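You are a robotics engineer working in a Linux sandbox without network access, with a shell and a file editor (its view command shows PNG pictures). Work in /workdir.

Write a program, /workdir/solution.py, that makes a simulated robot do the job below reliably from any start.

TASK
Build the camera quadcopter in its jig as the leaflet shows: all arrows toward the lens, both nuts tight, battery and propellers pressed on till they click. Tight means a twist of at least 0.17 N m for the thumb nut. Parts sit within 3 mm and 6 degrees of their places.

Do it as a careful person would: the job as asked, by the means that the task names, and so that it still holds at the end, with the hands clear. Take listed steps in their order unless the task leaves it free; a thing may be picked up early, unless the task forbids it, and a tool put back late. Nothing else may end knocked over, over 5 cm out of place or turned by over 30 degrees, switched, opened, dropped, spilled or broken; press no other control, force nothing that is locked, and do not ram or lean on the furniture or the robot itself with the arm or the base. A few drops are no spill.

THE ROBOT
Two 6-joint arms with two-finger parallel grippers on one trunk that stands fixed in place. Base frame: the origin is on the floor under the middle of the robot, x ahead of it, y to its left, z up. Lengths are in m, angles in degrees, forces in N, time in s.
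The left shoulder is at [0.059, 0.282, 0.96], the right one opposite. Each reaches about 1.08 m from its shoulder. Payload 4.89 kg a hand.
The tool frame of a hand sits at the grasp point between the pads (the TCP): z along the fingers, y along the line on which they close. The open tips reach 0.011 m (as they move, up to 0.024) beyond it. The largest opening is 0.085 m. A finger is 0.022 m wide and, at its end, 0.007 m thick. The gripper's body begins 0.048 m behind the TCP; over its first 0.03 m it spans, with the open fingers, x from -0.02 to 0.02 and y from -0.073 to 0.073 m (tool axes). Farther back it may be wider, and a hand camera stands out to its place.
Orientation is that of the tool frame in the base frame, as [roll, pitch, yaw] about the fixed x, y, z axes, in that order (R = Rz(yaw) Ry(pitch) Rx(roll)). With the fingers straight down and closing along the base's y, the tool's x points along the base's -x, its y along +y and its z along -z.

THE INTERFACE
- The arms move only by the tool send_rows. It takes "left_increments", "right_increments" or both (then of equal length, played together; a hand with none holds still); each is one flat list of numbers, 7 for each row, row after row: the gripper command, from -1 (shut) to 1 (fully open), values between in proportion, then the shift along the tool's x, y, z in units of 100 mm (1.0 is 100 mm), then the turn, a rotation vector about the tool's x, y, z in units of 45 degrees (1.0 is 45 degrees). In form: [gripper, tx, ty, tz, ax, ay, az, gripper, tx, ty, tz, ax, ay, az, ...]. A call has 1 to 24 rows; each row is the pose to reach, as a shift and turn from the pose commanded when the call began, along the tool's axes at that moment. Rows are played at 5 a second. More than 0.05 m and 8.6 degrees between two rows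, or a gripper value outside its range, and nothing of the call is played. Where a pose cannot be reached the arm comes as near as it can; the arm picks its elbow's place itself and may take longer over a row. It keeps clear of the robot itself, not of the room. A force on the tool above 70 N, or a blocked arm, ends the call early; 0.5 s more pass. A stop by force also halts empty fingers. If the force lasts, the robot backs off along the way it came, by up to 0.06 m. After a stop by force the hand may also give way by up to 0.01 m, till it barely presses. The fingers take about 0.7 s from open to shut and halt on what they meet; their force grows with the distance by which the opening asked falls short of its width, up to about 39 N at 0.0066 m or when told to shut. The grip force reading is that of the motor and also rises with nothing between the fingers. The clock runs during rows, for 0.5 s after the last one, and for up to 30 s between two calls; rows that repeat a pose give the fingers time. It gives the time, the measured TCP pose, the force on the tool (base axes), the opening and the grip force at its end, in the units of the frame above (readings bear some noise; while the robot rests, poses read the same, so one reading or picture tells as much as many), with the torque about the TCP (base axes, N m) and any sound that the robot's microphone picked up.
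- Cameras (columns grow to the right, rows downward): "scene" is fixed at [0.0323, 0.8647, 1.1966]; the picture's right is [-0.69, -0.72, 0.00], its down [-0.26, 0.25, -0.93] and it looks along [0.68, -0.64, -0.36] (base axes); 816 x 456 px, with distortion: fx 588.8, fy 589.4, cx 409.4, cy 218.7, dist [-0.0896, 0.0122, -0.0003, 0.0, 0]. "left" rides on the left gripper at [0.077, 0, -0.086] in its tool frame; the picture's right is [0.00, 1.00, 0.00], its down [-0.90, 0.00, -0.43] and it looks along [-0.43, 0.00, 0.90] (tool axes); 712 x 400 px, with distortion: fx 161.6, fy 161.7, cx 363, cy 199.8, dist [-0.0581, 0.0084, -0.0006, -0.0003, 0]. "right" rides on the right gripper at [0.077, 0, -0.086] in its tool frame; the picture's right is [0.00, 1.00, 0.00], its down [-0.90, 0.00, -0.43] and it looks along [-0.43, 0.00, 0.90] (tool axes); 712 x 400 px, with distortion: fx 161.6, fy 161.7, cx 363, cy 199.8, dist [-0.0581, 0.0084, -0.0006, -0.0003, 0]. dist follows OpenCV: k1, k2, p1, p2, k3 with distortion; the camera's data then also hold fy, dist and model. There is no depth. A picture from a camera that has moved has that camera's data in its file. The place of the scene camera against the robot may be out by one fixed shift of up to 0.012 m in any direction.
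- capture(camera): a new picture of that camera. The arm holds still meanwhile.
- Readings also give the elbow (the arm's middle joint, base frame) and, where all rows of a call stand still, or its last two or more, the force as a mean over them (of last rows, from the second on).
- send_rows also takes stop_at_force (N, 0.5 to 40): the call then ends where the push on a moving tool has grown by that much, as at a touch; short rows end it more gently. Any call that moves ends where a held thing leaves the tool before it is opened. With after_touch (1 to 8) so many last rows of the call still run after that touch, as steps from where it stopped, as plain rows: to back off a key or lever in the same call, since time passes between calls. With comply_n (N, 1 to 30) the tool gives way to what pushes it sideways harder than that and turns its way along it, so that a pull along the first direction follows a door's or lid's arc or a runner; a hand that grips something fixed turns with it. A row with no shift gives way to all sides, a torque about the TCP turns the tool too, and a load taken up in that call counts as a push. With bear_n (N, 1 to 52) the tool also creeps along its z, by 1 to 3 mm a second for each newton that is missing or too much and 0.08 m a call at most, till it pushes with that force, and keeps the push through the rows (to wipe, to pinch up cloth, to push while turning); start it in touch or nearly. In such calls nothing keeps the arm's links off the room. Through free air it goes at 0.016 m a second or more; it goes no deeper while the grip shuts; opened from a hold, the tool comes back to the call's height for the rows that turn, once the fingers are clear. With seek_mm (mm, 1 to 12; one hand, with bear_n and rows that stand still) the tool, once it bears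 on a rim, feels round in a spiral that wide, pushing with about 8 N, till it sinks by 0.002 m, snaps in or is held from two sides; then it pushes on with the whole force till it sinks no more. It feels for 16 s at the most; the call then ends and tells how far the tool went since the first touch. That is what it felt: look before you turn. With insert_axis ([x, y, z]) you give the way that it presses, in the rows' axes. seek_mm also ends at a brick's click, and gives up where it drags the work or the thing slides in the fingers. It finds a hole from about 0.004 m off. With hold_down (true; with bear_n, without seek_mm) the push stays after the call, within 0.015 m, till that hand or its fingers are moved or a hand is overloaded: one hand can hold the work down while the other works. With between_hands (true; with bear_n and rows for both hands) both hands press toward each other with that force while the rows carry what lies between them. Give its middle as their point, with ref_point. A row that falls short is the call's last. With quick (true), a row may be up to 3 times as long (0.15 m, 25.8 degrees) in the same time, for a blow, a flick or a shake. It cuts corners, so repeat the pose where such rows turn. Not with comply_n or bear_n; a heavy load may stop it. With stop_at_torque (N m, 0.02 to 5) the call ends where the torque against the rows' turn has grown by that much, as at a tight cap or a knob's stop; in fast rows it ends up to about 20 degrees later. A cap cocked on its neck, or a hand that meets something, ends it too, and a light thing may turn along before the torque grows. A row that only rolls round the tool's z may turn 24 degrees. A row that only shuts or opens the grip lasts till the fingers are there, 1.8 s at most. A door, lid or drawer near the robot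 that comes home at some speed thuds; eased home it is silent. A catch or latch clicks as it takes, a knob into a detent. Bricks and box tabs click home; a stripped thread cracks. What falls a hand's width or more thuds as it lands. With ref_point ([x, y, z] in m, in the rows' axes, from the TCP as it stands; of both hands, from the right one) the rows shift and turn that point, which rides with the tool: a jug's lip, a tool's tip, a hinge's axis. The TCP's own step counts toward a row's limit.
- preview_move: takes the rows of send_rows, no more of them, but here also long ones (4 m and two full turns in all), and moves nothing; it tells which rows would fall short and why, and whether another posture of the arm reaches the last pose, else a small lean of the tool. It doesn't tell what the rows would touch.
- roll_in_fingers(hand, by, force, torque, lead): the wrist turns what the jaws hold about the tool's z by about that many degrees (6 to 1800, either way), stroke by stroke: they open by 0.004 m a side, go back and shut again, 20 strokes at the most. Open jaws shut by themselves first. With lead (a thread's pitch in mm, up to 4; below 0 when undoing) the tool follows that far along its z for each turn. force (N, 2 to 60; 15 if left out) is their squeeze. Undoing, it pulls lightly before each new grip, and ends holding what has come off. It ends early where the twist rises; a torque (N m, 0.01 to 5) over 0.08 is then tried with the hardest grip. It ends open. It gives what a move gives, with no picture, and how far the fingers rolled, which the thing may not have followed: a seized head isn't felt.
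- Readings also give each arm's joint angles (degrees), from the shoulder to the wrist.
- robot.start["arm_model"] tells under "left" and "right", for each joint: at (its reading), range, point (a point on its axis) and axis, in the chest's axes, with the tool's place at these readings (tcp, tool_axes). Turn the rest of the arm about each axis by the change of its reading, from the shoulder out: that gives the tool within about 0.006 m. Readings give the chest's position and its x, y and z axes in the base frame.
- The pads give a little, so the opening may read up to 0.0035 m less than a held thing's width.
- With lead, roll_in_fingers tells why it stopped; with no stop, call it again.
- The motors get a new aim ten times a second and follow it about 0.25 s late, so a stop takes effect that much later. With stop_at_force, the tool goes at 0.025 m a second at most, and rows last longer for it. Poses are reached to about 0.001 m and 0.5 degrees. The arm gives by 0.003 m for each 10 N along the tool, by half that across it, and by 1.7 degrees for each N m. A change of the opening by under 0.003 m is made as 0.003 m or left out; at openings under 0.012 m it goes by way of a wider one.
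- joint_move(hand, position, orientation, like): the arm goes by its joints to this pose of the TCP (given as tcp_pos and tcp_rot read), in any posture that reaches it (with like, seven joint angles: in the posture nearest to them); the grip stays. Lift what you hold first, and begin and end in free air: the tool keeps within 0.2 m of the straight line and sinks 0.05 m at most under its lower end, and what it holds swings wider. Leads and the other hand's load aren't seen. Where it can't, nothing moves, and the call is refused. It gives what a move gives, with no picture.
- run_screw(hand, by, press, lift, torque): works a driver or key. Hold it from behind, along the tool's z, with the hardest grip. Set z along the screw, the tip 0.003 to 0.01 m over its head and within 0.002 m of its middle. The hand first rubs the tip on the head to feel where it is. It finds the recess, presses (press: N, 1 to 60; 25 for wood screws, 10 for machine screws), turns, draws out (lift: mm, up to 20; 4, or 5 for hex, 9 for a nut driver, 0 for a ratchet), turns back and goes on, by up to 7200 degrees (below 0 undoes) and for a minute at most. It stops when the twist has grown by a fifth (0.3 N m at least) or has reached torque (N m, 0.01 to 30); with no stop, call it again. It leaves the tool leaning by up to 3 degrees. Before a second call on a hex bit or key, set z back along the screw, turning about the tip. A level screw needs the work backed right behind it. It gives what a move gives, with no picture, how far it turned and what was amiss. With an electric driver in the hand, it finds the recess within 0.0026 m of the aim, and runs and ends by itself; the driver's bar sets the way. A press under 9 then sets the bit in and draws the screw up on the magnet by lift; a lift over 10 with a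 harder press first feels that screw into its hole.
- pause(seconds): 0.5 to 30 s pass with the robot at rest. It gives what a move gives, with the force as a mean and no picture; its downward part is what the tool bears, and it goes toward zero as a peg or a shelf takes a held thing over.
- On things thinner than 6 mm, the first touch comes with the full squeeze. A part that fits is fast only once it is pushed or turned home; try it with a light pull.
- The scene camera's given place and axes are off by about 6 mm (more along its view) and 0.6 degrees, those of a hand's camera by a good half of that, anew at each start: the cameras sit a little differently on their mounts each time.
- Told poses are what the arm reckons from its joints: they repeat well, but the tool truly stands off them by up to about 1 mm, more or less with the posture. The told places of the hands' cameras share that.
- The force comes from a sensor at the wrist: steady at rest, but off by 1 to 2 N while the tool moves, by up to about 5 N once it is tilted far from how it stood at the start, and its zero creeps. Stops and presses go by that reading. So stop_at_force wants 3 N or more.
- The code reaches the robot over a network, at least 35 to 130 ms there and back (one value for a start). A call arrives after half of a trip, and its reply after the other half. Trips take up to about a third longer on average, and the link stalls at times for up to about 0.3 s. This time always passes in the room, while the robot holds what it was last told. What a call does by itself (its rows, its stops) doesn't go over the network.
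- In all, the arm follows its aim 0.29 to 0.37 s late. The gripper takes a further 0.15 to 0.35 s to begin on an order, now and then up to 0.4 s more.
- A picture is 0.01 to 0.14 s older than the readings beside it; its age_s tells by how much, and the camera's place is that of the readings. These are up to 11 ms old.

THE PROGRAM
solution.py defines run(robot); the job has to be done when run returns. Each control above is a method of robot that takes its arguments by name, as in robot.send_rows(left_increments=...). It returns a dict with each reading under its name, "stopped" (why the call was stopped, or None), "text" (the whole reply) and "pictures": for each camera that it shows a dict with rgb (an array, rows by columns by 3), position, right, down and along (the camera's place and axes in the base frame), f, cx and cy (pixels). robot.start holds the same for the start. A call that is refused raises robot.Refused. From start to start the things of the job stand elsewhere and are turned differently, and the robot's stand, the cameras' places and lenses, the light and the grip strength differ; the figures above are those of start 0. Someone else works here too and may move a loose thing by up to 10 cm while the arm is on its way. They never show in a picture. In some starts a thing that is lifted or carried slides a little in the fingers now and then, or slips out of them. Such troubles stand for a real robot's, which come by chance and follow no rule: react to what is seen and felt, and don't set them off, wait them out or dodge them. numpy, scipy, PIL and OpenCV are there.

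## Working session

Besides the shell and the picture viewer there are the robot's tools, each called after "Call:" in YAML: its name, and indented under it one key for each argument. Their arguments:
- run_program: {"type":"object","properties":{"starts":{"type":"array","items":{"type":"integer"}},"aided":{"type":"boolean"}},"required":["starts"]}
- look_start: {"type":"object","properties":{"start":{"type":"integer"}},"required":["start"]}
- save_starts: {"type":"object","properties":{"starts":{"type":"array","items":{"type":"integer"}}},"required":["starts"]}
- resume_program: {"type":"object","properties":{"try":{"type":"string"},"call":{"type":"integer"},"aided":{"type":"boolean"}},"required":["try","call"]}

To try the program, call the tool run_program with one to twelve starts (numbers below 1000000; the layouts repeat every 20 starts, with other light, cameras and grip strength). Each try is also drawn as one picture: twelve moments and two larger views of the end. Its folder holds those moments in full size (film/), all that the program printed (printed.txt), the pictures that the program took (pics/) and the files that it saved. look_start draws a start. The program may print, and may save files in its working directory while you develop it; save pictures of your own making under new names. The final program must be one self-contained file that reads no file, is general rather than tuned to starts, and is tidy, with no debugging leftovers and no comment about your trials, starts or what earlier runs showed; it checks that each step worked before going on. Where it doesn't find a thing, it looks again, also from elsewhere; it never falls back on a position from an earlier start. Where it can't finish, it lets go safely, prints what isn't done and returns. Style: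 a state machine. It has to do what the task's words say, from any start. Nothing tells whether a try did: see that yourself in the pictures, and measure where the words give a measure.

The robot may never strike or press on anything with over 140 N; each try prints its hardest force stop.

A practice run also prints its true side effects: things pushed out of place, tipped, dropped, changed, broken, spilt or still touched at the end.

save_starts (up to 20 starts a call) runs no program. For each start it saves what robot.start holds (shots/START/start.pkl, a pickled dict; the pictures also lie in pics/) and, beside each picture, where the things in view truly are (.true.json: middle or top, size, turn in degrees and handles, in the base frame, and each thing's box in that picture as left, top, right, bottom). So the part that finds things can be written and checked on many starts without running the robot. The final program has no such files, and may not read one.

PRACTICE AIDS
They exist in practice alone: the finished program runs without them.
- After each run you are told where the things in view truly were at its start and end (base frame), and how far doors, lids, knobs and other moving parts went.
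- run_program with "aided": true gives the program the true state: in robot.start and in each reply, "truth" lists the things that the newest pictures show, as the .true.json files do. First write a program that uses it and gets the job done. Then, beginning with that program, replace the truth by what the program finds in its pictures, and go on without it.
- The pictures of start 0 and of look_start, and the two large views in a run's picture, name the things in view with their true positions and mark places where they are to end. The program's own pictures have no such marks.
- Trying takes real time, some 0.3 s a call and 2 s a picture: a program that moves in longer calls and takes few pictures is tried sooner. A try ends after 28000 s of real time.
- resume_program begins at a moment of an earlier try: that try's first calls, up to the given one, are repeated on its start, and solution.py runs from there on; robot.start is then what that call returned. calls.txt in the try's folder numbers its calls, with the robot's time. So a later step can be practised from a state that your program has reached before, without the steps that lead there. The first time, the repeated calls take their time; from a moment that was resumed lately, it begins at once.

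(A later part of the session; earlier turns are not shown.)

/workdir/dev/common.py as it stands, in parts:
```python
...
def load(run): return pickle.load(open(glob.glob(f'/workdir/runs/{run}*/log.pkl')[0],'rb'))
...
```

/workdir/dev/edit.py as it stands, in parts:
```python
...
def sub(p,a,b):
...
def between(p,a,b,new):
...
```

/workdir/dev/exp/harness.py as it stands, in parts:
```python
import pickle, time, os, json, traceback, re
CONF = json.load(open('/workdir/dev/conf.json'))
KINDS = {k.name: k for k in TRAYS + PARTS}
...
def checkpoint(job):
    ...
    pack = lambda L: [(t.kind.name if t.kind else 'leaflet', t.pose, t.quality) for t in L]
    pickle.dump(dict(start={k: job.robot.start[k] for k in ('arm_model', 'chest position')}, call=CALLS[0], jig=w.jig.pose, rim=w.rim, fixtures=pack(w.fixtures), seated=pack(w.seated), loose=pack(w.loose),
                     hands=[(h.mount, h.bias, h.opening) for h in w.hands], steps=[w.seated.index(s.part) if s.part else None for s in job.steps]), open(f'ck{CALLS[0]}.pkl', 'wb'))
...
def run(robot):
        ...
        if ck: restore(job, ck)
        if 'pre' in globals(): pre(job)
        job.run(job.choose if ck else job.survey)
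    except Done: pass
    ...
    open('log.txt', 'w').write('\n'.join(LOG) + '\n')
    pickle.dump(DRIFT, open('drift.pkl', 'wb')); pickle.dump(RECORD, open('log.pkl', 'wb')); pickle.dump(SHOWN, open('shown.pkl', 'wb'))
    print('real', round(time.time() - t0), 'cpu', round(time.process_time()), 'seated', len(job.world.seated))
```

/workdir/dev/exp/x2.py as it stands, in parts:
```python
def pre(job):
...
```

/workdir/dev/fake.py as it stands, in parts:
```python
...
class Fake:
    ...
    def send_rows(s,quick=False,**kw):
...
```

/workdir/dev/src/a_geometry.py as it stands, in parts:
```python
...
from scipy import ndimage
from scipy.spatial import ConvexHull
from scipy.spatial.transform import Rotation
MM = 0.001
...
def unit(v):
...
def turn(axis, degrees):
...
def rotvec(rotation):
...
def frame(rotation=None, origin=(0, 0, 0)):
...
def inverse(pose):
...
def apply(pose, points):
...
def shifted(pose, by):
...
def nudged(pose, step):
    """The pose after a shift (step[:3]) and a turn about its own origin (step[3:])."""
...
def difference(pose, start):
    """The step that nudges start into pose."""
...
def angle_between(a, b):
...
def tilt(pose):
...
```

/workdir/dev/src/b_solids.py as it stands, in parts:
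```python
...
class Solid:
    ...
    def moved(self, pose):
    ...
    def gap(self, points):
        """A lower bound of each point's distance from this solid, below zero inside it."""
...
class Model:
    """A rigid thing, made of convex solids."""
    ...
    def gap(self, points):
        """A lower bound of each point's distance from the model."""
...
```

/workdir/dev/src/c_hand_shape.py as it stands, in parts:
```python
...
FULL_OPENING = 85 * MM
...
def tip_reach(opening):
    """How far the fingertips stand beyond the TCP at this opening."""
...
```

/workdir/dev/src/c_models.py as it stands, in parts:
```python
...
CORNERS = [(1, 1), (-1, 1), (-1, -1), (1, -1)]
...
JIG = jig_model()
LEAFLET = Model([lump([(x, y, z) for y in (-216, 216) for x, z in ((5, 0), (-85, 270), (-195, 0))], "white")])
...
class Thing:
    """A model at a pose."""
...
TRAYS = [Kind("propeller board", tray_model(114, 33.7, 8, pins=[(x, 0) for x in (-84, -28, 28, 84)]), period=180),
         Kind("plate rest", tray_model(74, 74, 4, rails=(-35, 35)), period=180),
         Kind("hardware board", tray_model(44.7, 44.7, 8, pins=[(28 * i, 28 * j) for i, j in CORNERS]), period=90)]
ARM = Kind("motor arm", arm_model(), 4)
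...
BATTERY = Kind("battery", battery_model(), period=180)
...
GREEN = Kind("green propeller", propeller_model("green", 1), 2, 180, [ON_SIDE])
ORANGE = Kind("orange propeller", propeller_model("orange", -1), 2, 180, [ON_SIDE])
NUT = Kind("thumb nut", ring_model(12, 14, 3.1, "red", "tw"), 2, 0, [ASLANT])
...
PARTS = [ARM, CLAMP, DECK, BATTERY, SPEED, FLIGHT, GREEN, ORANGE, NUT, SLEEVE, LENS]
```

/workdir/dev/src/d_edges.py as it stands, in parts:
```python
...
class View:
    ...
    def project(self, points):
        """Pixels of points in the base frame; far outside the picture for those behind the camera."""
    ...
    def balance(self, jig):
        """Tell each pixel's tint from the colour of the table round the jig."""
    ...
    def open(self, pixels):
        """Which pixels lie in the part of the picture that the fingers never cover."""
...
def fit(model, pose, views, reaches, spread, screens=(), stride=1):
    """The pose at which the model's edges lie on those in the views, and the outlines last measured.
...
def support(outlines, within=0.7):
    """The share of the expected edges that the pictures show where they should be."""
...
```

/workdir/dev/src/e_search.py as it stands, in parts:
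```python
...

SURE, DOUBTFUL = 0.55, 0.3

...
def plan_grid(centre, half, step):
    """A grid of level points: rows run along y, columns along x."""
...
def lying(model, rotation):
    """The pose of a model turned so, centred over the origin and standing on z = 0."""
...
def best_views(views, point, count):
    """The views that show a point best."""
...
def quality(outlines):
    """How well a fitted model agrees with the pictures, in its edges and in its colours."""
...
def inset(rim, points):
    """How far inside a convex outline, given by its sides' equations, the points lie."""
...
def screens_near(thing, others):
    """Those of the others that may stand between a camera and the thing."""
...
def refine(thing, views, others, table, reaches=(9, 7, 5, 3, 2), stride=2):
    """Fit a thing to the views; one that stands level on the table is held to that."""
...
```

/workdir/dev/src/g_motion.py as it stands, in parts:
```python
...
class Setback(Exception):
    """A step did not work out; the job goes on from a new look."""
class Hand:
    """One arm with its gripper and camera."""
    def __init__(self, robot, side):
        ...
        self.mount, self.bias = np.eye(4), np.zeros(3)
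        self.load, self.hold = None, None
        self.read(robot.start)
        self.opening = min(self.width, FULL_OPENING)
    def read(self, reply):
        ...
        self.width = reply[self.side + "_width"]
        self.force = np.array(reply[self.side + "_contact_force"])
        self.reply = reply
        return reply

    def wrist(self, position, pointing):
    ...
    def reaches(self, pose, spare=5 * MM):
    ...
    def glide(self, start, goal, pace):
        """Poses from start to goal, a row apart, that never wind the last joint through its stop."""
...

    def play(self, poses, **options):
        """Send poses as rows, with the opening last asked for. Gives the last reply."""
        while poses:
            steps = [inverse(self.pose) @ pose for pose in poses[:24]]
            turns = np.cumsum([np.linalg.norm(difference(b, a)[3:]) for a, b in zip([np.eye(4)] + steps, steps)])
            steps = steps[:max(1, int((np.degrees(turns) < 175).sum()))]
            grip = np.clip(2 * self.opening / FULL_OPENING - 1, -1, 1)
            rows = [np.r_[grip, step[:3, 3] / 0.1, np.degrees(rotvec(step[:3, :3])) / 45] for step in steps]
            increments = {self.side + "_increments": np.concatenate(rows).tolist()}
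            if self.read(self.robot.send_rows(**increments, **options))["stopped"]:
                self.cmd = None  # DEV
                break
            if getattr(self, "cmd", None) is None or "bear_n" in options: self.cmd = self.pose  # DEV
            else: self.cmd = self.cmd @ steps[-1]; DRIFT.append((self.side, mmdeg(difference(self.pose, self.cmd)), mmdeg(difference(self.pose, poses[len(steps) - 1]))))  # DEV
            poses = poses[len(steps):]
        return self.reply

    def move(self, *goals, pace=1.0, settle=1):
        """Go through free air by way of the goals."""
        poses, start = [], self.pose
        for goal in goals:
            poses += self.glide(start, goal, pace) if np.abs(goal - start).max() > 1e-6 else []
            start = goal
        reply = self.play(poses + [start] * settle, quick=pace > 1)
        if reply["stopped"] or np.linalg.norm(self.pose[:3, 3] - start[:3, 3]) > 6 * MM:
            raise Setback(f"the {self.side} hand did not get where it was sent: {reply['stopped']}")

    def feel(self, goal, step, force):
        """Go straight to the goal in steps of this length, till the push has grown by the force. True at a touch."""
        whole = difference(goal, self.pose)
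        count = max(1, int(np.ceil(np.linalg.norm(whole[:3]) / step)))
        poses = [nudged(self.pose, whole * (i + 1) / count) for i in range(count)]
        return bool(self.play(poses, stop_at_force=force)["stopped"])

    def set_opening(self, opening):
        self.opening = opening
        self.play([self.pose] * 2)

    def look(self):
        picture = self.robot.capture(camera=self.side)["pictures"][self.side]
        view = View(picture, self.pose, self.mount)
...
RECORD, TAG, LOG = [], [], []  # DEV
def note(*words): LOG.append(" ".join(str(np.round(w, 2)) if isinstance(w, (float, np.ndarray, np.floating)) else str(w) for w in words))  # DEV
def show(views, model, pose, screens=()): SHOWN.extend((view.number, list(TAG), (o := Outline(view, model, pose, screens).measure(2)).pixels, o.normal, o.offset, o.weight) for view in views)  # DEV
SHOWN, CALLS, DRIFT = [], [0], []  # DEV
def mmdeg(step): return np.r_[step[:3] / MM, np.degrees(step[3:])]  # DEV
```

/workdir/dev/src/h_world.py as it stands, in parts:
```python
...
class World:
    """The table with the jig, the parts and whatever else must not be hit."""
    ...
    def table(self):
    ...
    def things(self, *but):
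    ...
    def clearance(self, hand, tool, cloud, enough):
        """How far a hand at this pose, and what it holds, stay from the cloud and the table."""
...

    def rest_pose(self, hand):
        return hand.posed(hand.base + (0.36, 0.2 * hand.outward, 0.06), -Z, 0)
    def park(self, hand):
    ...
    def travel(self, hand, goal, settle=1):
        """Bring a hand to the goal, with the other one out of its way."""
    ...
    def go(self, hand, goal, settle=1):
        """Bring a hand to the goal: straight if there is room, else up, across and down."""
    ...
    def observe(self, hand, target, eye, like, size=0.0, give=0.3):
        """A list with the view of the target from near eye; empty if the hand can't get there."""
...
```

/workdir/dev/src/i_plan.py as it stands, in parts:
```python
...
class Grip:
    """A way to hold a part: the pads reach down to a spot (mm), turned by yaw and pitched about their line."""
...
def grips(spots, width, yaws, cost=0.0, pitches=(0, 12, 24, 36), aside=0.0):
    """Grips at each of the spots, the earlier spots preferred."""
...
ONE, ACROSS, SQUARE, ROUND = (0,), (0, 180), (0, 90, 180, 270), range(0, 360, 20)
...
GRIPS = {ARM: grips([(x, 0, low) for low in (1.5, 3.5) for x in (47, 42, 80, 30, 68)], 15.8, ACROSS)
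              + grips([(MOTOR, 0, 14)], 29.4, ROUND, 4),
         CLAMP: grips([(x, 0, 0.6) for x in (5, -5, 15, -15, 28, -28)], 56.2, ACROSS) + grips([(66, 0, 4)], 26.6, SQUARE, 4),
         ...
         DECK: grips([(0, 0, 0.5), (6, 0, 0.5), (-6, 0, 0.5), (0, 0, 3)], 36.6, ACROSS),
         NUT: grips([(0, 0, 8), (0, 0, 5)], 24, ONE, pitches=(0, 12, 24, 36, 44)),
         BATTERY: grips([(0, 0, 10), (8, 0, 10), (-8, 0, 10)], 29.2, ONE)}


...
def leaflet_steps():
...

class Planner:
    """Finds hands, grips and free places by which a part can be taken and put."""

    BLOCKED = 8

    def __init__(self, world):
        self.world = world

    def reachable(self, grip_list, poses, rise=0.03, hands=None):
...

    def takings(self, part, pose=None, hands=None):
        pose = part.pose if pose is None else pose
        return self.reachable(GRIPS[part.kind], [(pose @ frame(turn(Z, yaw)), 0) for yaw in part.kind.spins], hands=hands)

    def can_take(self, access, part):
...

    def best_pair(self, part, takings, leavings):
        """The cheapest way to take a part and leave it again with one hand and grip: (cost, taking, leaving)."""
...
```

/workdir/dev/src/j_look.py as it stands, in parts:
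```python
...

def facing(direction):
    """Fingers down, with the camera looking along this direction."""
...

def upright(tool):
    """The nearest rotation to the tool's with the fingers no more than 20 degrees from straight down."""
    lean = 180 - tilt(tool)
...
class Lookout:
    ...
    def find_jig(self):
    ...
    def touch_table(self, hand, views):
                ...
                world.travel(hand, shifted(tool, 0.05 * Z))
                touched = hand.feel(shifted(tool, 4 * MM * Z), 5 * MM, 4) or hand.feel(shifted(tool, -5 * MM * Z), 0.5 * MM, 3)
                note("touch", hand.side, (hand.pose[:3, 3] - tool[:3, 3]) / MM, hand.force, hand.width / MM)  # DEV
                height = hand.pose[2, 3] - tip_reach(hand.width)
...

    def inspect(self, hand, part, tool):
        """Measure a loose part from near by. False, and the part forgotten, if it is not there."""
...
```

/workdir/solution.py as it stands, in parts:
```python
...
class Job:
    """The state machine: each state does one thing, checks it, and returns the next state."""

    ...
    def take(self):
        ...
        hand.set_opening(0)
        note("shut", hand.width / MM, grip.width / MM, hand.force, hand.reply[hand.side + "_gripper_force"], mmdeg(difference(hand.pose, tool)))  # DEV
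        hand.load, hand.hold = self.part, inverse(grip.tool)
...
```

View /tmp/a.png

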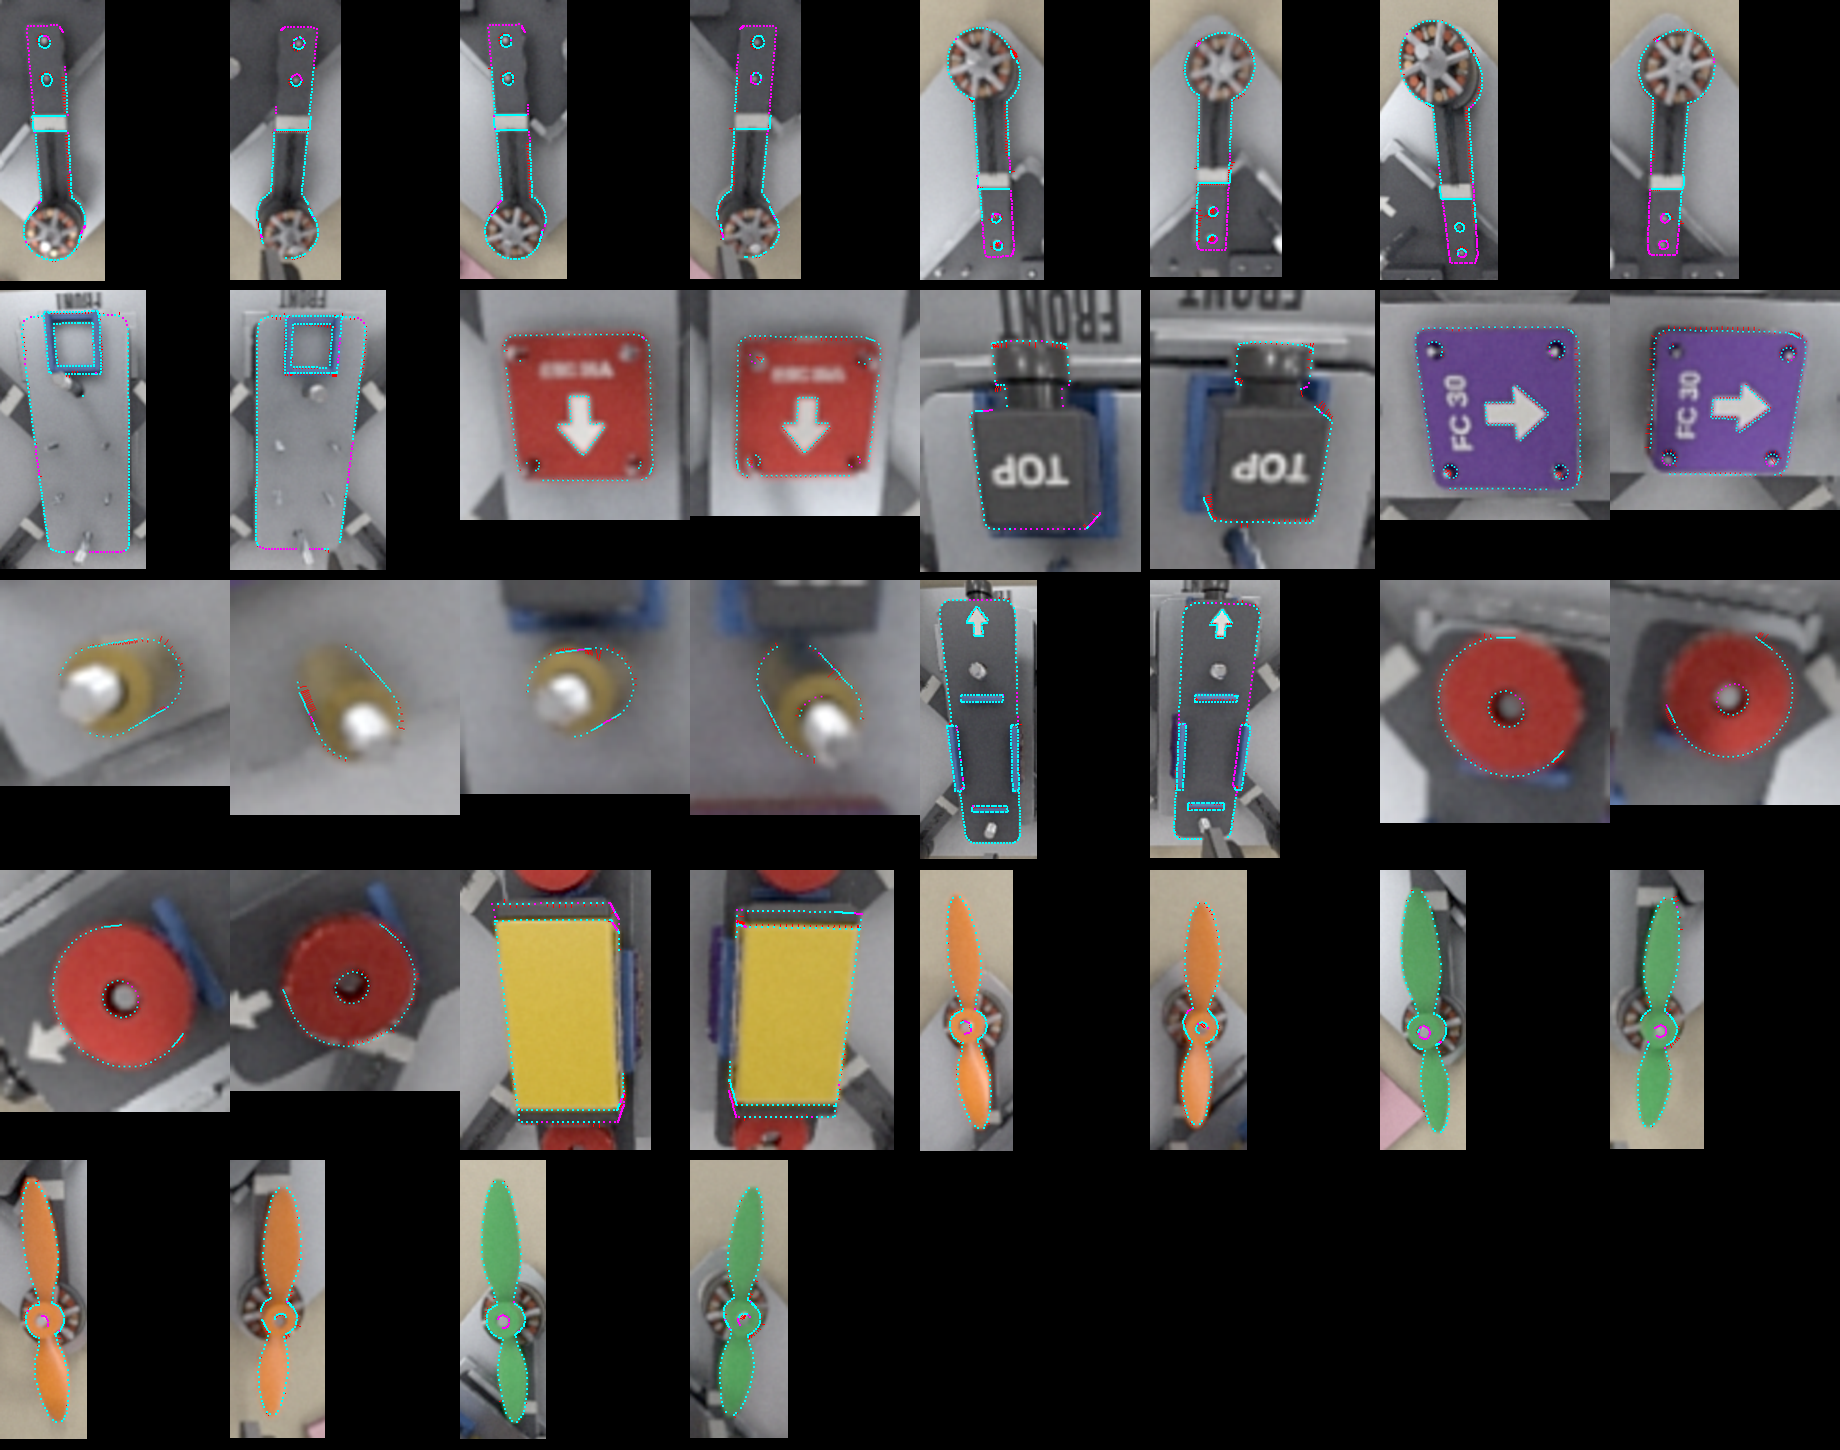

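```bash
cd /workdir && python - <<'E'
import sys; sys.path.insert(0,'/workdir/dev')
from edit import *
# ---------------- hand
sub('g_motion.py',"        self.load, self.hold = None, None\n","        self.load, self.hold, self.sight, self.held_width = None, None, None, None\n        self.clicks = 0\n")
sub('g_motion.py',"""        self.force = np.array(reply[self.side + "_contact_force"])
        self.reply = reply
        return reply
""","""        self.force = np.array(reply[self.side + "_contact_force"])  # DEV
        self.reply = reply  # DEV
        self.clicks += any(word in str(reply.get("heard")) for word in ("snap", "click"))
        return reply

    def gripping(self):
        return abs(self.width - self.held_width) < 2.5 * MM
""")
between('g_motion.py','    def play(self','    def look(self','''    def play(self, poses, **options):
        """Send poses as rows, with the opening last asked for. Gives the reason if they were stopped."""
        stopped = None
        while poses and not stopped:
            steps = [inverse(self.pose) @ pose for pose in poses[:24]]
            turns = np.cumsum([np.linalg.norm(difference(b, a)[3:]) for a, b in zip([np.eye(4)] + steps, steps)])
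            steps = steps[:max(1, int((np.degrees(turns) < 175).sum()))]
            grip = np.clip(2 * self.opening / FULL_OPENING - 1, -1, 1)
            rows = [np.r_[grip, step[:3, 3] / 0.1, np.degrees(rotvec(step[:3, :3])) / 45] for step in steps]
            increments = {self.side + "_increments": np.concatenate(rows).tolist()}
            stopped = self.read(self.robot.send_rows(**increments, **options))["stopped"]
            poses = poses[len(steps):]
            if self.load and not self.gripping():
                raise Setback(f"the {self.load.kind.name} slipped out of the fingers")
        return stopped

    def move(self, *goals, pace=1.0, settle=1):
        """Go through free air by way of the goals."""
        poses, start = [], self.pose
        for goal in goals:
            poses += self.glide(start, goal, pace) if np.abs(goal - start).max() > 1e-6 else []
            start = goal
        stopped = self.play(poses + [start] * settle, quick=pace > 1)
        if stopped or np.linalg.norm(self.pose[:3, 3] - start[:3, 3]) > 6 * MM:
            raise Setback(f"the {self.side} hand did not get where it was sent ({stopped})")

    def short_of(self, goal, way):
        return (goal[:3, 3] - self.pose[:3, 3]) @ way

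    def feel(self, goal, way, step, force):
        """Go to the goal along a direction, in steps of this length, till the push grows by the force. True if it did."""
        distance = self.short_of(goal, way)
        count = max(1, int(np.ceil(abs(distance) / step)))
        poses = [shifted(goal, -way * left) for left in np.linspace(distance, 0, count + 1)[1:]]
        return bool(self.play(poses, stop_at_force=force))

    def seek(self, millimetres):
        """Bear down lightly and feel round for the guide that the held part has just missed."""
        self.play([self.pose] * 3, bear_n=8, seek_mm=millimetres, insert_axis=(-self.pose[2, :3]).tolist())

    def set_opening(self, opening):
        self.opening = opening
        self.play([self.pose] * 2)

    def back_off(self, distance):
        """Draw the fingers back along their length, as far as the arm's reach allows."""
        goals = [shifted(self.pose, -share * distance * self.pose[:3, 2]) for share in (1, 0.75, 0.5, 0.25)]
        self.move(next((goal for goal in goals if self.reaches(goal, 0)), goals[-1]))

''')
# ---------------- world
sub('h_world.py',"    def rest_pose(self, hand):",'''    def headroom(self, part, pose):
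        """How far a part has to rise from a pose to be clear of all that stands within its outline."""
        skin = apply(pose, part.model.skin)
        cloud = self.cloud(self.things(part), apply(pose, part.model.centre), part.model.radius + 5 * MM)
        within = cloud[cKDTree(skin[:, :2]).query(cloud[:, :2])[0] < 3 * MM]
        return max(0.0, within[:, 2].max(initial=0) - skin[:, 2].min())

    def on_jig(self, thing):
        return np.abs(apply(inverse(self.jig.pose), thing.skin)[:, :2]).max(1).min() < 0.098

    def rest_pose(self, hand):''')
sub('a_geometry.py',"import ConvexHull","import ConvexHull, cKDTree")
# ---------------- planner
sub('i_plan.py',"NUT: grips([(0, 0, 8), (0, 0, 5)], 24, ONE, pitches=(0, 12, 24, 36, 44)),","NUT: grips([(0, 0, 8.5), (0, 0, 5)], 24.6, ONE, pitches=(0, 3, 12, 24, 36, 44)),")
sub('i_plan.py',"""         BATTERY: grips([(0, 0, 10), (8, 0, 10), (-8, 0, 10)], 29.2, ONE)}
""","""         BATTERY: grips([(0, 0, 10), (8, 0, 10), (-8, 0, 10)], 29.6, ONE) + grips([(0, 0, 10)], 56.4, (90,), 4)}


def presses(top):
    \"\"\"Ways to press on a part's top: the fingertips, a little apart, leave room for a shaft.\"\"\"
    return [Grip((0, 0, top), 8, 0, pitch, 0, 5 * np.sign(pitch)) for pitch in (0, 12, -12, 24, -24, 36, -36)]


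PRESSES = {BATTERY: presses(22.3), GREEN: presses(13), ORANGE: presses(13)}
""")
sub('i_plan.py','''class Planner:
    """Finds hands, grips and free places by which a part can be taken and put."""

    BLOCKED = 8
''','''class Move:
    """A part's way from where it lies to a step's seat or, with no step, to a free place on the table."""

    def __init__(self, part, cost, taking, leaving, step=None):
        self.part, self.cost, self.taking, self.leaving, self.step = part, cost, taking, leaving, step
        self.hand = taking.hand


class Planner:
    """Finds hands, grips and free places by which a part can be taken and put."""

    BLOCKED, DETOUR, FRESH = 8, 4, 2
''')
sub('i_plan.py','''    def takings(self, part, pose=None, hands=None):
        pose = part.pose if pose is None else pose
        return self.reachable(GRIPS[part.kind], [(pose @ frame(turn(Z, yaw)), 0) for yaw in part.kind.spins], hands=hands)
''','''    def takings(self, part, pose=None):
        poses = [((part.pose if pose is None else pose) @ frame(turn(Z, yaw)), 0) for yaw in part.kind.spins]
        accesses = self.reachable(GRIPS[part.kind], poses)
        for access in accesses:
            access.cost += self.FRESH * (self.seen != (part, access.hand))
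        return sorted(accesses, key=lambda access: access.cost)
''')
sub('i_plan.py',"        self.world = world\n","        self.world, self.seen = world, None\n")
between('i_plan.py','    def best_pair(self','','''    def best_move(self, part, takings, leavings, step=None):
        """The cheapest way, if any, to take a part and leave it again with one hand and grip."""
        best, limit, groups = None, np.inf, {}
        for side, accesses in enumerate((takings, leavings)):
            for access in accesses:
                groups.setdefault((access.hand, access.grip), ([], []))[side].append(access)
        pairs = [(grip.cost + ends[0][0].cost + ends[1][0].cost, grip, *ends)
                 for (_, grip), ends in groups.items() if all(ends)]
        for least, grip, takings, leavings in sorted(pairs, key=lambda pair: pair[0]):
            if least > limit - 0.3:
                break
            taking = self.cheapest(takings, self.can_take, part, limit - grip.cost)
            leaving = taking and self.cheapest(leavings, self.can_leave, part, limit - grip.cost - taking.cost)
            if leaving:
                limit = grip.cost + taking.cost + leaving.cost
                best = Move(part, limit, taking, leaving, step)
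        return best

    def free_places(self, part):
        """(pose, cost) pairs at which a part could stand upright on the bare table."""
        world, step, places = self.world, 5 * MM, []
        grid = plan_grid(world.jig.pose[:3, 3], (0.45, 0.7), step)

        def cells(points):
            return tuple(np.clip(np.rint((points[..., k] - grid[0, 0, k]) / step), 0, grid.shape[1 - k] - 1).astype(int)
                         for k in (1, 0))

        bare = inset(world.rim, grid) > 0.015
        bare[cells(world.cloud(world.things(part)))] = False
        room, spots = ndimage.distance_transform_edt(bare) * step, grid[::4, ::4].reshape(-1, 3)
        detour = sum(np.linalg.norm((spots - end)[:, :2], axis=1) for end in (part.centre, world.jig.pose[:3, 3]))
        strain = np.maximum(0, np.mean([np.linalg.norm((spots - hand.base)[:, :2], axis=1) for hand in world.hands], 0) - 0.66)
        for yaw in range(0, part.kind.period or 360, 30):
            pose = lying(part.model, turn(Z, yaw))
            least = room[cells(spots[:, None] + apply(pose, part.model.skin[::7]))].min(1)
            costs = 2 * detour + 12 * strain + 60 * np.maximum(0, 0.045 - least)
            good = np.flatnonzero(least > 0.019)
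            places += [(shifted(pose, spots[i]), costs[i]) for i in good[np.argsort(costs[good])][:150:3]]
        return sorted(places, key=lambda place: place[1])

    def relay(self, part, takings, onward=None):
        """A move to a free place; with onward (accesses to a seat), one from which the part can go on to that seat."""
        best, tries = None, 0
        for pose, cost in self.free_places(part) if self.cheapest(takings, self.can_take, part) else ():
            if best and (tries > 12 or cost > best.cost):
                break
            move = self.best_move(part, takings, self.reachable(GRIPS[part.kind], [(pose, cost)]))
            if move and onward:
                sequel = self.best_move(part, self.takings(part, pose), onward)
                move.cost += sequel.cost - self.FRESH if sequel else np.inf
            tries += bool(best)
            if move and move.cost < (best.cost if best else np.inf):
                best = move
        return best

    def unhindered(self, move, waiting=()):
        """The move itself or, if loose things hinder it, a move that clears one of them away."""
        if not move:
            return None
        part, blockers = move.part, move.taking.blockers + move.leaving.blockers
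        for thing in blockers + self.in_the_way(part, part.pose, 4 * MM) + self.in_the_way(part, move.leaving.pose, 0):
            clearing = thing not in waiting and self.unhindered(self.relay(thing, self.takings(thing)), (*waiting, part))
            if clearing:
                return clearing
        return None if blockers else move

    def next_move(self, step):
        """The move that brings a step nearest to being done, if there is one."""
        world, seatings = self.world, self.seatings(step)
        strays = [thing for thing in world.loose if world.on_jig(thing)]
        for stray in strays:
            move = stray.kind is not step.kind and self.unhindered(self.relay(stray, self.takings(stray)))
            if move:
                return move
        takings = {part: self.takings(part) for part in world.loose if part.kind is step.kind}
        moves = [self.best_move(part, takings[part], seatings, step) for part in takings if tilt(part.pose) < 25]
        moves = [move for move in moves if move]
        if min((move.cost for move in moves), default=np.inf) > self.FRESH + self.DETOUR + 2:
            for move in filter(None, (self.relay(part, takings[part], seatings) for part in takings)):
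                move.cost += self.DETOUR
                moves.append(move)
        moves.sort(key=lambda move: (move.part not in strays, move.cost))
        return next(filter(None, map(self.unhindered, moves)), None)
''')
# ---------------- lookout
sub('j_look.py',"""                touched = hand.feel(shifted(tool, 4 * MM * Z), 5 * MM, 4) or hand.feel(shifted(tool, -5 * MM * Z), 0.5 * MM, 3)
""","""                touched = (hand.feel(shifted(tool, 4 * MM * Z), -Z, 5 * MM, 4)
                           or hand.feel(shifted(tool, -5 * MM * Z), -Z, 0.5 * MM, 3))
""")
between('j_look.py','    def inspect(self','','''    def remeasure(self, part, views):
        """Bring a loose part's pose up to date. False if the views don't show it there."""
        world = self.world
        others = world.things(part)
        tried = [refine(Thing(part.model, part.pose @ lookalike, part.kind), views, others, world.table, (7, 5, 3, 2, 1.5), 1)
                 for lookalike in part.kind.lookalikes]
        best = max(tried, key=lambda thing: thing.quality)
        note("remeasure", part.kind.name, len(views), [round(t.quality, 2) for t in tried], mmdeg(difference(best.pose, part.pose)), tilt(best.pose))  # DEV
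        if best.quality > PLAUSIBLE:
            part.pose, part.quality = best.pose, best.quality
        return best.quality > PLAUSIBLE

    def inspect(self, hand, part, like):
        """Measure a loose part and its neighbours from near by. False, and the part forgotten, if it is not there."""
        world = self.world
        views = self.close_views(hand, part.centre, like, min(part.model.radius, 0.04), 2 if tilt(part.pose) < 1 else 3)
        if not views:
            raise Setback(f"the {hand.side} camera can't get near the {part.kind.name}")
        if not self.remeasure(part, views):
            world.loose.remove(part)
            self.look_round(hand, part.centre)
            return False
        show(views, part.model, part.pose, screens_near(part, world.things()))  # DEV
        for other in world.loose:
            near = other is not part and other.gap(part.centre[None])[0] < 0.045
            if near and len(best_views(views, other.centre, 2)) == 2:
                self.remeasure(other, views)
        return True

    def look_round(self, hand, centre):
        """Look for missing parts in the surroundings of a point."""
        views, centre = [], np.r_[centre[:2], self.world.table]
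        like = facing(centre - hand.base)
        for i, j in CORNERS:
            spot = centre + like @ (0.06 * i, 0.06 * j, 0)
            views += self.world.observe(hand, spot, spot + 0.2 * Z, like, 0.06)
        self.find_parts(views, centre, 0.17)

    def look_everywhere(self, shift):
        """Forget where the loose parts lie, and search the whole table for them."""
        world, views = self.world, []
        for hand in world.hands:
            views += self.sweep(hand, shift)
        world.loose = []
        self.find_parts(views, apply(world.jig.pose, (-0.03, 0, 0)), (0.27, 0.6))

    def learn_hold(self, hand, level):
        """See how the part just gripped sits in the fingers, and how it looks there."""
        model, view = hand.load.model, hand.look().balance(self.world.jig.pose)
        spread = (np.array([0.15, 0.7, 0.1]) * MM, (0.1, 0.1, 0.7)) if level else (np.array([0.5, 0.7, 0.5]) * MM, (1, 1.5, 1.5))
        nominal = hand.hold  # DEV
        hand.hold = fit(model, hand.hold, [view.aboard()], (4, 3, 2, 1.5), spread)[0]
        hand.sight, outlines = fit(model, hand.hold, [view.aboard()], (3, 2, 1.5), SLIDING)
        note("hold", mmdeg(difference(hand.hold @ (m := frame(origin=model.centre)), nominal @ m)), "sight", mmdeg(difference(hand.sight @ m, nominal @ m)), quality(outlines))  # DEV
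        show([view], model, view.tool @ hand.hold)  # DEV
        return quality(outlines)

    def watch_hold(self, hand, views):
        """Follow a slide of the held part in the fingers. Gives how far its farthest point has moved."""
        model, aboard = hand.load.model, [view.aboard() for view in views]
        tip = frame(origin=(tip_reach(hand.width) - 4 * MM) * Z)
        slides = [tip @ frame(turn(Y, pitch), drop * MM * Z) @ inverse(tip) for pitch in (0, -12, 12) for drop in (0, 4, 8)]
        fits = [fit(model, slide @ hand.sight, aboard, (4, 3, 2, 1.5), SLIDING) for slide in slides]
        merits = [quality(outlines) * (1 if rank else 1.2) for rank, (_, outlines) in enumerate(fits)]
        sight = fits[np.argmax(merits)][0]
        before, after = (apply(pose, model.vertices) for pose in (hand.sight, sight))
        pixels = np.linalg.norm(aboard[0].project(after) - aboard[0].project(before), axis=1).mean()
        note("slide", mmdeg(difference(sight @ (m := frame(origin=model.centre)), hand.sight @ m)), "px", pixels, np.array(merits))  # DEV
        show(views[-1:], model, views[-1].tool @ sight)  # DEV
        if pixels < 1:
            return 0.0
        hand.hold, hand.sight = sight @ inverse(hand.sight) @ hand.hold, sight
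        return np.linalg.norm(after - before, axis=1).max()

    def views_beside(self, hand, hover):
        """Views of a seat from both sides of a hover over it, past the held part."""
        world, views = self.world, []
        cloud = world.cloud(world.things(hand.load), hover[:3, 3], 0.35)
        for side in sorted((1, -1), key=lambda side: side * hover[:3, 1] @ (hover[:3, 3] - hand.pose[:3, 3])):
            poses = [shifted(hover, unit(hover[:3, 0] * [1, 1, 0]) * -back + hover[:3, 1] * side * aside + rise * Z)
                     for aside, back, rise in itertools.product((0.028, 0.012, 0), (0.035, 0), (0, 0.015, 0.03))]
            pose = next((pose for pose in poses if hand.reaches(pose) and world.clearance(hand, pose, cloud, 6 * MM) > 4 * MM), hover)
            world.travel(hand, pose, settle=2)
            views.append(hand.look().balance(world.jig.pose))
        return views

    def measure_seat(self, step, views, part, pose):
        """How a step's seat has to be moved to agree with views that also show a part, at a pose for each view."""
        world = self.world
        if step.carrier:
            anchors, model, place = [step.carrier.part], ARM.model, step.carrier.part.pose
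        else:
            anchors, place = [world.jig] + [thing for thing in world.seated if thing.kind is not ARM], world.jig.pose
            model = Model([solid.moved(inverse(place) @ thing.pose) for thing in anchors for solid in thing.model.solids])
        screens = screens_near(Thing(model, place), world.things(part, *anchors))
        views = [copy.copy(view) for view in views]
        for view in views:
            view.screens = view.screens + [(part.model, pose(view))]
        seen, outlines = fit(model, place, views, (4, 3, 2, 1.5), (np.array([2, 2, 0.3]) * MM, (0.03, 0.03, 1.5)), screens)
        note("seat", mmdeg(difference(seen @ step.seat, place @ step.seat)), support(outlines))  # DEV
        show(views, model, seen, screens)  # DEV
        return seen @ inverse(place)
''')
sub('j_look.py',"def facing(direction):","SLIDING = (np.array([1, 0.3, 2]) * MM, (0.2, 3, 0.3))\n\n\ndef facing(direction):")
sub('e_search.py',"SURE, DOUBTFUL = 0.55, 0.3","SURE, PLAUSIBLE, DOUBTFUL = 0.55, 0.42, 0.3")
sub('j_look.py','''def upright(tool):
    """The nearest rotation to the tool's with the fingers no more than 20 degrees from straight down."""''','''def upright(tool):
    """The nearest rotation to the tool's with the fingers no more than 20 degrees from straight down."""''')
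E
cat > dev/src/k_job.py <<'E'
from j_look import *  # DEV


# ---------------------------------------------------------------- the job

class Job:
    """The state machine: each state does one thing, checks it, and returns the next state."""

    TWIST = 0.26     # N m on the nuts
    PATIENCE = 10    # setbacks borne without a part being fitted
    EFFORT = 24      # moves planned without a part being fitted

    def __init__(self, robot):
        self.robot = robot
        self.world = World([Hand(robot, side) for side in ("left", "right")])
        self.planner, self.lookout = Planner(self.world), Lookout(self.world)
        self.steps = leaflet_steps()
        self.move = self.seat = None
        self.surveyed = False
        self.setbacks = self.efforts = self.searches = self.aims = 0

    def run(self, state):
        while state:
            TAG[:] = [state.__name__, self.move and self.move.part.kind.name]  # DEV
            note(f"== {state.__name__} t={max(h.reply['time'] for h in self.world.hands):.0f} call={CALLS[0]} cpu={time.process_time():.0f}")  # DEV
            try:
                state = state()
            except (Setback, self.robot.Refused) as trouble:
                print(f"Setback in {state.__name__}: {trouble}")
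                note(f"SETBACK {trouble}")  # DEV
                self.setbacks += 1
                state = self.recover if self.setbacks < self.PATIENCE else self.finish

    def survey(self):
        """Find the jig, learn the cameras' mounts, and find all that lies on the table."""
        world, views = self.world, []
        if not self.lookout.find_jig():
            raise Setback("the jig is not in sight")
        for hand in sorted(world.hands, key=lambda hand: np.linalg.norm(hand.base - world.jig.pose[:3, 3])):
            views += self.lookout.calibrate(hand, not views)
        self.lookout.map_table(views)
        self.lookout.find_parts(views, apply(world.jig.pose, (-0.03, 0, 0)), (0.27, 0.6))
        note("found", [(t.kind.name[:3], round(t.quality, 2)) for t in world.loose])  # DEV
        self.surveyed = True
        return self.choose

    def choose(self):
        """Plan the next move for the earliest stage of the leaflet that is still open."""
        checkpoint(self)  # DEV
        todo = [step for step in self.steps if not step.part]
        self.efforts += 1
        if not todo or self.efforts > self.EFFORT:
            return self.finish
        moves = (self.planner.next_move(step) for step in todo if step.stage == todo[0].stage)
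        self.move = move = next(filter(None, moves), None)
        if not move:
            return self.search
        note("choose", move.part.kind.name, "fit" if move.step else "relay", move.hand.side, move.cost, move.taking.grip.pitch, move.part.centre, move.leaving.tool[:3, 3])  # DEV
        return self.take if self.planner.seen == (move.part, move.hand) else self.inspect

    def search(self):
        """With no move in sight, go over the whole table again, from other places than before."""
        self.searches += 1
        if self.searches > 3:
            return self.finish
        self.lookout.look_everywhere((0.06, -0.05, 0.02)[self.searches - 1])
        note("found", [(t.kind.name[:3], round(t.quality, 2)) for t in self.world.loose])  # DEV
        return self.choose

    def inspect(self):
        """See from near by that the part is still there, and just how it lies."""
        hand, part = self.move.hand, self.move.part
        hand.opening = self.move.taking.opening
        if self.lookout.inspect(hand, part, upright(self.move.taking.tool)):
            self.planner.seen = part, hand
        return self.choose

    def take(self):
        """Grip the part and lift it clear."""
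        hand, part, taking = self.move.hand, self.move.part, self.move.taking
        self.planner.seen, self.aims = None, 0
        hand.opening, way = taking.opening, taking.tool[:3, 2]
        self.world.travel(hand, shifted(taking.tool, -0.026 * way), settle=2)
        hand.feel(taking.tool, way, 4 * MM, 4)
        note("down", mmdeg(difference(hand.pose, taking.tool)), hand.force)  # DEV
        if hand.short_of(taking.tool, way) > 2.5 * MM:
            raise Setback(f"the fingers met something on their way to the {part.kind.name}")
        hand.set_opening(0)
        note("shut", hand.width / MM, taking.grip.width / MM, hand.force, hand.reply[hand.side + "_gripper_force"])  # DEV
        if abs(hand.width - taking.grip.width) > 2.5 * MM:
            raise Setback(f"the fingers did not close on the {part.kind.name} as they should")
        aside = difference(inverse(hand.pose) @ taking.tool, np.eye(4)) * [1, 0, 1, 0, 1, 0]
        hand.load, hand.held_width = part, hand.width
        hand.hold, hand.clicks = nudged(np.eye(4), aside) @ inverse(taking.grip.tool), 0
        self.lookout.learn_hold(hand, tilt(part.pose) < 1)
        rise = max(0.022, self.world.headroom(part, part.pose) + 6 * MM)
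        if hand.feel(shifted(hand.pose, rise * Z), Z, 5 * MM, 8):
            raise Setback(f"the {part.kind.name} did not come up freely")
        return self.aim if self.move.step else self.set_down

    def set_down(self):
        """Stand the held part on the free place chosen for it."""
        hand, part, leaving = self.move.hand, self.move.part, self.move.leaving
        self.world.travel(hand, shifted(leaving.pose @ inverse(hand.hold), 0.022 * Z), settle=2)
        self.lookout.watch_hold(hand, [hand.look().balance(self.world.jig.pose)])
        goal = leaving.pose @ inverse(hand.hold)
        hand.feel(shifted(goal, -4 * MM * Z), -Z, 2 * MM, 3.5)
        note("set", mmdeg(difference(hand.pose, goal)), hand.force)  # DEV
        part.pose, hand.load = leaving.pose, None
        hand.set_opening(leaving.opening)
        hand.back_off(0.03)
        return self.choose

    def aim(self):
        """Carry the part to its seat, and measure the two against each other."""
        hand, part, step = self.move.hand, self.move.part, self.move.step
        self.aims += 1
        views = self.lookout.views_beside(hand, shifted(self.move.leaving.pose @ inverse(hand.hold), (step.entry + 6 * MM) * Z))
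        self.lookout.watch_hold(hand, views)
        self.seat = self.lookout.measure_seat(step, views, part, lambda view: view.tool @ hand.hold) @ self.move.leaving.pose
        return self.insert

    def insert(self):
        """Lower the part over its guides, feeling for them where it is stopped short."""
        hand, part, step = self.move.hand, self.move.part, self.move.step
        goal = self.seat @ inverse(hand.hold)
        above = shifted(goal, (step.entry + 5 * MM) * Z)
        self.world.go(hand, above)
        line, sought = goal, np.inf
        while True:
            hand.feel(shifted(line, -3 * MM * Z), -Z, 1.5 * MM, 4)
            short = hand.short_of(goal, -Z)
            note("felt", mmdeg(difference(hand.pose, goal)), hand.force)  # DEV
            if short < step.rest:
                return self.screw if part.kind is NUT else self.release
            if short > min(sought - 2 * MM, step.entry + 2.5 * MM):
                break
            hand.seek(3)
            note("sought", mmdeg(difference(hand.pose, goal)), hand.force)  # DEV
            line, sought = shifted(hand.pose, -hand.short_of(goal, -Z) * Z), short
        hand.feel(shifted(hand.pose, hand.short_of(above, Z) * Z), Z, 5 * MM, 15)
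        if self.aims > 1:
            raise Setback(f"the {part.kind.name} does not go onto its seat")
        return self.aim

    def screw(self):
        """Run the nut down its stud till it bears the twist, and try that once more."""
        hand, goal = self.move.hand, self.seat @ inverse(self.move.hand.hold)
        self.move.part.pose, hand.load = self.seat, None
        for _ in range(7):
            reply = hand.read(self.robot.roll_in_fingers(hand=hand.side, by=900, lead=1, torque=self.TWIST))
            hand.opening = hand.width
            note("rolled", hand.short_of(goal, -Z) / MM)  # DEV
            if "torque" in str(reply["stopped"]) and reply.get("fingers rolled", 0) < 60:
                return self.release
            if hand.short_of(goal, -Z) < -1.5 * MM:
                hand.move(shifted(hand.pose, 2 * MM * Z))
        raise Setback("the thumb nut does not come tight")

    def release(self):
        """Let go of the part on its seat."""
        hand, part = self.move.hand, self.move.part
        part.pose, hand.load = self.seat, None
        if hand.opening < self.move.leaving.opening:
            hand.set_opening(self.move.leaving.opening)
        hand.back_off(0.03)
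        return self.verify

    def verify(self):
        """See that the part is on its seat. If it isn't, it counts as loose again."""
        hand, part, step = self.move.hand, self.move.part, self.move.step
        views = self.lookout.close_views(hand, part.centre, upright(hand.pose), min(part.model.radius, 0.04), 2)
        seat = self.lookout.measure_seat(step, views, part, lambda view: part.pose) @ self.move.leaving.pose
        screens, middle = screens_near(part, self.world.things()), frame(origin=part.model.centre)
        pose, outlines = fit(part.model, seat, views, (5, 4, 3, 2, 1.5), (3 * MM, 4), screens)
        off = difference(pose @ middle, seat @ middle)
        note("verify", mmdeg(off), quality(outlines))  # DEV
        show(views, part.model, pose, screens)  # DEV
        if quality(outlines) < 0.25:
            self.world.loose.remove(part)
            self.lookout.look_round(hand, part.centre)
            raise Setback(f"the {part.kind.name} is not to be seen on its seat")
        if np.linalg.norm(off[:2]) > 3 * MM or off[2] > (3.5 * MM if part.kind is not BATTERY else 5 * MM) or tilt(pose) > 7:
            part.pose = pose
            raise Setback(f"the {part.kind.name} does not sit on its seat")
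        self.seat = seat
        return self.press if part.kind in PRESSES and not hand.clicks else self.record

    def press(self):
        """Press the part home with the fingertips, till it clicks."""
        hand, part, planner = self.move.hand, self.move.part, self.planner
        poses = [(self.seat @ frame(turn(Z, yaw)), 0) for yaw in part.kind.spins]
        accesses = planner.reachable(PRESSES[part.kind], poses, 0.02, [hand])
        for access in accesses:
            access.cost += access.grip.cost + angle_between(access.tool[:3, 0], hand.pose[:3, 0]) / 90
        pressing = min(accesses, key=lambda access: access.cost, default=None)
        if not pressing:
            raise Setback(f"the {part.kind.name} can't be pressed from here")
        hand.opening = pressing.grip.width
        self.world.go(hand, shifted(pressing.tool, 0.016 * Z), settle=2)
        for force in (26, 38):
            if not hand.clicks:
                hand.feel(shifted(pressing.tool, -0.017 * Z), -Z, 1.5 * MM, force)
                note("pressed", force, mmdeg(difference(hand.pose, pressing.tool)), hand.force, hand.clicks, hand.width / MM)  # DEV
        hand.move(shifted(pressing.tool, 0.02 * Z))
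        if not hand.clicks:
            raise Setback(f"the {part.kind.name} did not click")
        return self.record

    def record(self):
        """Count the step as done."""
        part, step = self.move.part, self.move.step
        part.pose, step.part = self.move.leaving.pose, part
        self.world.loose.remove(part)
        self.world.seated.append(part)
        self.setbacks = self.efforts = self.searches = 0
        return self.choose

    def recover(self):
        """After a setback: put down what is held, or get the fingers clear and see what has become of the part."""
        self.planner.seen = None
        if not self.surveyed:
            return self.survey
        if not self.move:
            return self.choose
        hand, part, world = self.move.hand, self.move.part, self.world
        hand.read(self.robot.pause(seconds=1))
        if hand.load and hand.gripping():
            place = hand.pose @ hand.hold
            if np.linalg.norm(place[:3, 3] - part.pose[:3, 3]) > 5 * MM:
                self.move = self.planner.putting_down(self.move) or self.move
                if not self.move.step:
                    return self.set_down
        lost, hand.load = hand.load and not hand.gripping(), None
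        if hand.opening == 0:
            hand.set_opening(max(hand.width + 5 * MM, self.move.taking.opening))
        if hand.pose[2, 3] < world.table + 0.12:
            hand.back_off(0.03)
        if lost:
            world.loose.remove(part)
            self.lookout.look_round(hand, hand.pose[:3, 3])
        return self.choose

    def finish(self):
        """Take the hands away, and say what is left undone."""
        for hand in self.world.hands if self.world.jig else ():
            try:
                self.world.park(hand)
            except (Setback, self.robot.Refused) as trouble:
                print(f"The {hand.side} hand stays where it is: {trouble}")
        undone = [step.kind.name for step in self.steps if not step.part]
        print("Not fitted: " + ", ".join(undone) if undone else "The quadcopter is built.")
E
python - <<'E'
import sys; sys.path.insert(0,'/workdir/dev')
from edit import *
sub('i_plan.py',"    def unhindered(self",'''    def putting_down(self, move):
        """A move that takes the part now held to a free place instead."""
        leavings = self.reachable([move.taking.grip], self.free_places(move.part), hands=[move.hand])
        leaving = self.cheapest(leavings, self.can_leave, move.part, self.BLOCKED)
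        return leaving and Move(move.part, leaving.cost, move.taking, leaving)

    def unhindered(self''')
sub('/workdir/dev/exp/harness.py',"        if 'pre' in globals(): pre(job)\n","        if ck: job.surveyed = True\n        if 'pre' in globals(): pre(job)\n")
sub('/workdir/dev/exp/harness.py',"    pickle.dump(dict(start=","    if job.planner.seen: return\n    pickle.dump(dict(start=")
sub('/workdir/dev/exp/harness.py',"pickle.dump(DRIFT, open('drift.pkl', 'wb')); ","")
sub('g_motion.py',"SHOWN, CALLS, DRIFT = [], [0], []","SHOWN, CALLS = [], [0]")
E
cat > dev/t_plan.py <<'E'
"""offline planner test on the detected layouts"""
import sys; sys.path[:0]=['/workdir/dev']
from common import *
from i_plan import *
from fake import Fake
K={k.name:k for k in TRAYS+PARTS}
def mkworld(l):
    r=Fake(l,[]); w=World([Hand(r,s) for s in('left','right')])
    F=pickle.load(open(f'/workdir/dev/found/{l}.pkl','rb'))
    w.jig=Thing(JIG,F[0][1]); w.fixtures=[Thing(LEAFLET,F[1][1])]+[Thing(K[n].model,T,K[n]) for n,T,q in F[2:5]]
    w.loose=[Thing(K[n].model,T,K[n]) for n,T,q in F[5:]]
    w.rim=ConvexHull(np.array([apply(w.jig.pose,(x,y,0))[:2] for x in(-.3,.24) for y in(-.58,.58)])).equations
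    return w
if __name__=='__main__':
  for l in map(int,sys.argv[1:]):
    w=mkworld(l); P=Planner(w); txt=''; t=time.time(); worst=0
    for st in leaflet_steps() if 0 else (S:=leaflet_steps()):
        for k in range(8):
            t1=time.time(); m=P.next_move(st); worst=max(worst,time.time()-t1)
            if not m:
                txt+=f' {st.kind.name[:3]}:NONE'; p=next((p for p in w.loose if p.kind is st.kind),None) or Thing(st.kind.model,np.eye(4),st.kind)
                if p in w.loose: w.loose.remove(p)
                p.pose=w.jig.pose@st.seat if not st.carrier else st.carrier.part.pose@st.seat; st.part=p; w.seated.append(p); break
            pitch=f'p{m.taking.grip.pitch}' if m.taking.grip.pitch else ''
            m.part.pose=m.leaving.pose
            if m.step:
                if pitch or m.cost>6: txt+=f' {st.kind.name[:3]}:{m.cost-2:.0f}{pitch}'
                w.loose.remove(m.part); w.seated.append(m.part); st.part=m.part; break
            txt+=f' [{m.part.kind.name[:3]}{pitch}]'
    print(l,f'{time.time()-t:.0f}s/{worst:.0f}',txt,flush=True)
E
(python dev/t_plan.py 0 1 2 3 4 5 6 7 8 9 > /tmp/p1.txt 2>&1 &  python dev/t_plan.py 10 11 12 13 14 15 16 17 18 19 > /tmp/p2.txt 2>&1; wait); cat /tmp/p1.txt /tmp/p2.txt
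```

```text
0 3s/2  [cla] [gre] mot:7p12 spe:3p12 [spa] fli:2p12
1 1s/1  [cla] spa:2p12 bat:2p12
2 2s/0  [gre] ora:3p12
3 1s/0 
4 2s/1  [cla] [ora] fli:3p12 thu:1p3 [batp12] ora:3p12
5 1s/0  [thu]
6 4s/1  mot:4p12 [thu] fli:3p12 [thu] spa:NONE gre:2p12
7 1s/0  [spa] fli:2p12 thu:1p3 [thup24] gre:4p24 ora:NONE gre:NONE
8 1s/0 
9 2s/0  [gre] [ora] [thu]
10 2s/1  [ora] [ora] [spa]
11 3s/1  [orap24] [top] [spap60] mot:2p12 gre:3p12
12 1s/0  mot:4 gre:NONE
13 2s/1  gre:2p12 gre:NONE
14 3s/1  [cla] mot:2p12 gre:3p12 ora:6p36 gre:4p12
15 1s/0  [grep24] [thu] ora:NONE
16 2s/1  [cla] [gre] [ora]
17 2s/1  [cla] [ora] [thu]
18 1s/0  mot:3p12 mot:10p36 spe:5p24 gre:3p12 ora:3p12 gre:5p24
19 1s/0  [ora] [spa] cla:3p12 spe:3p12 top:2p12 gre:3p12
```

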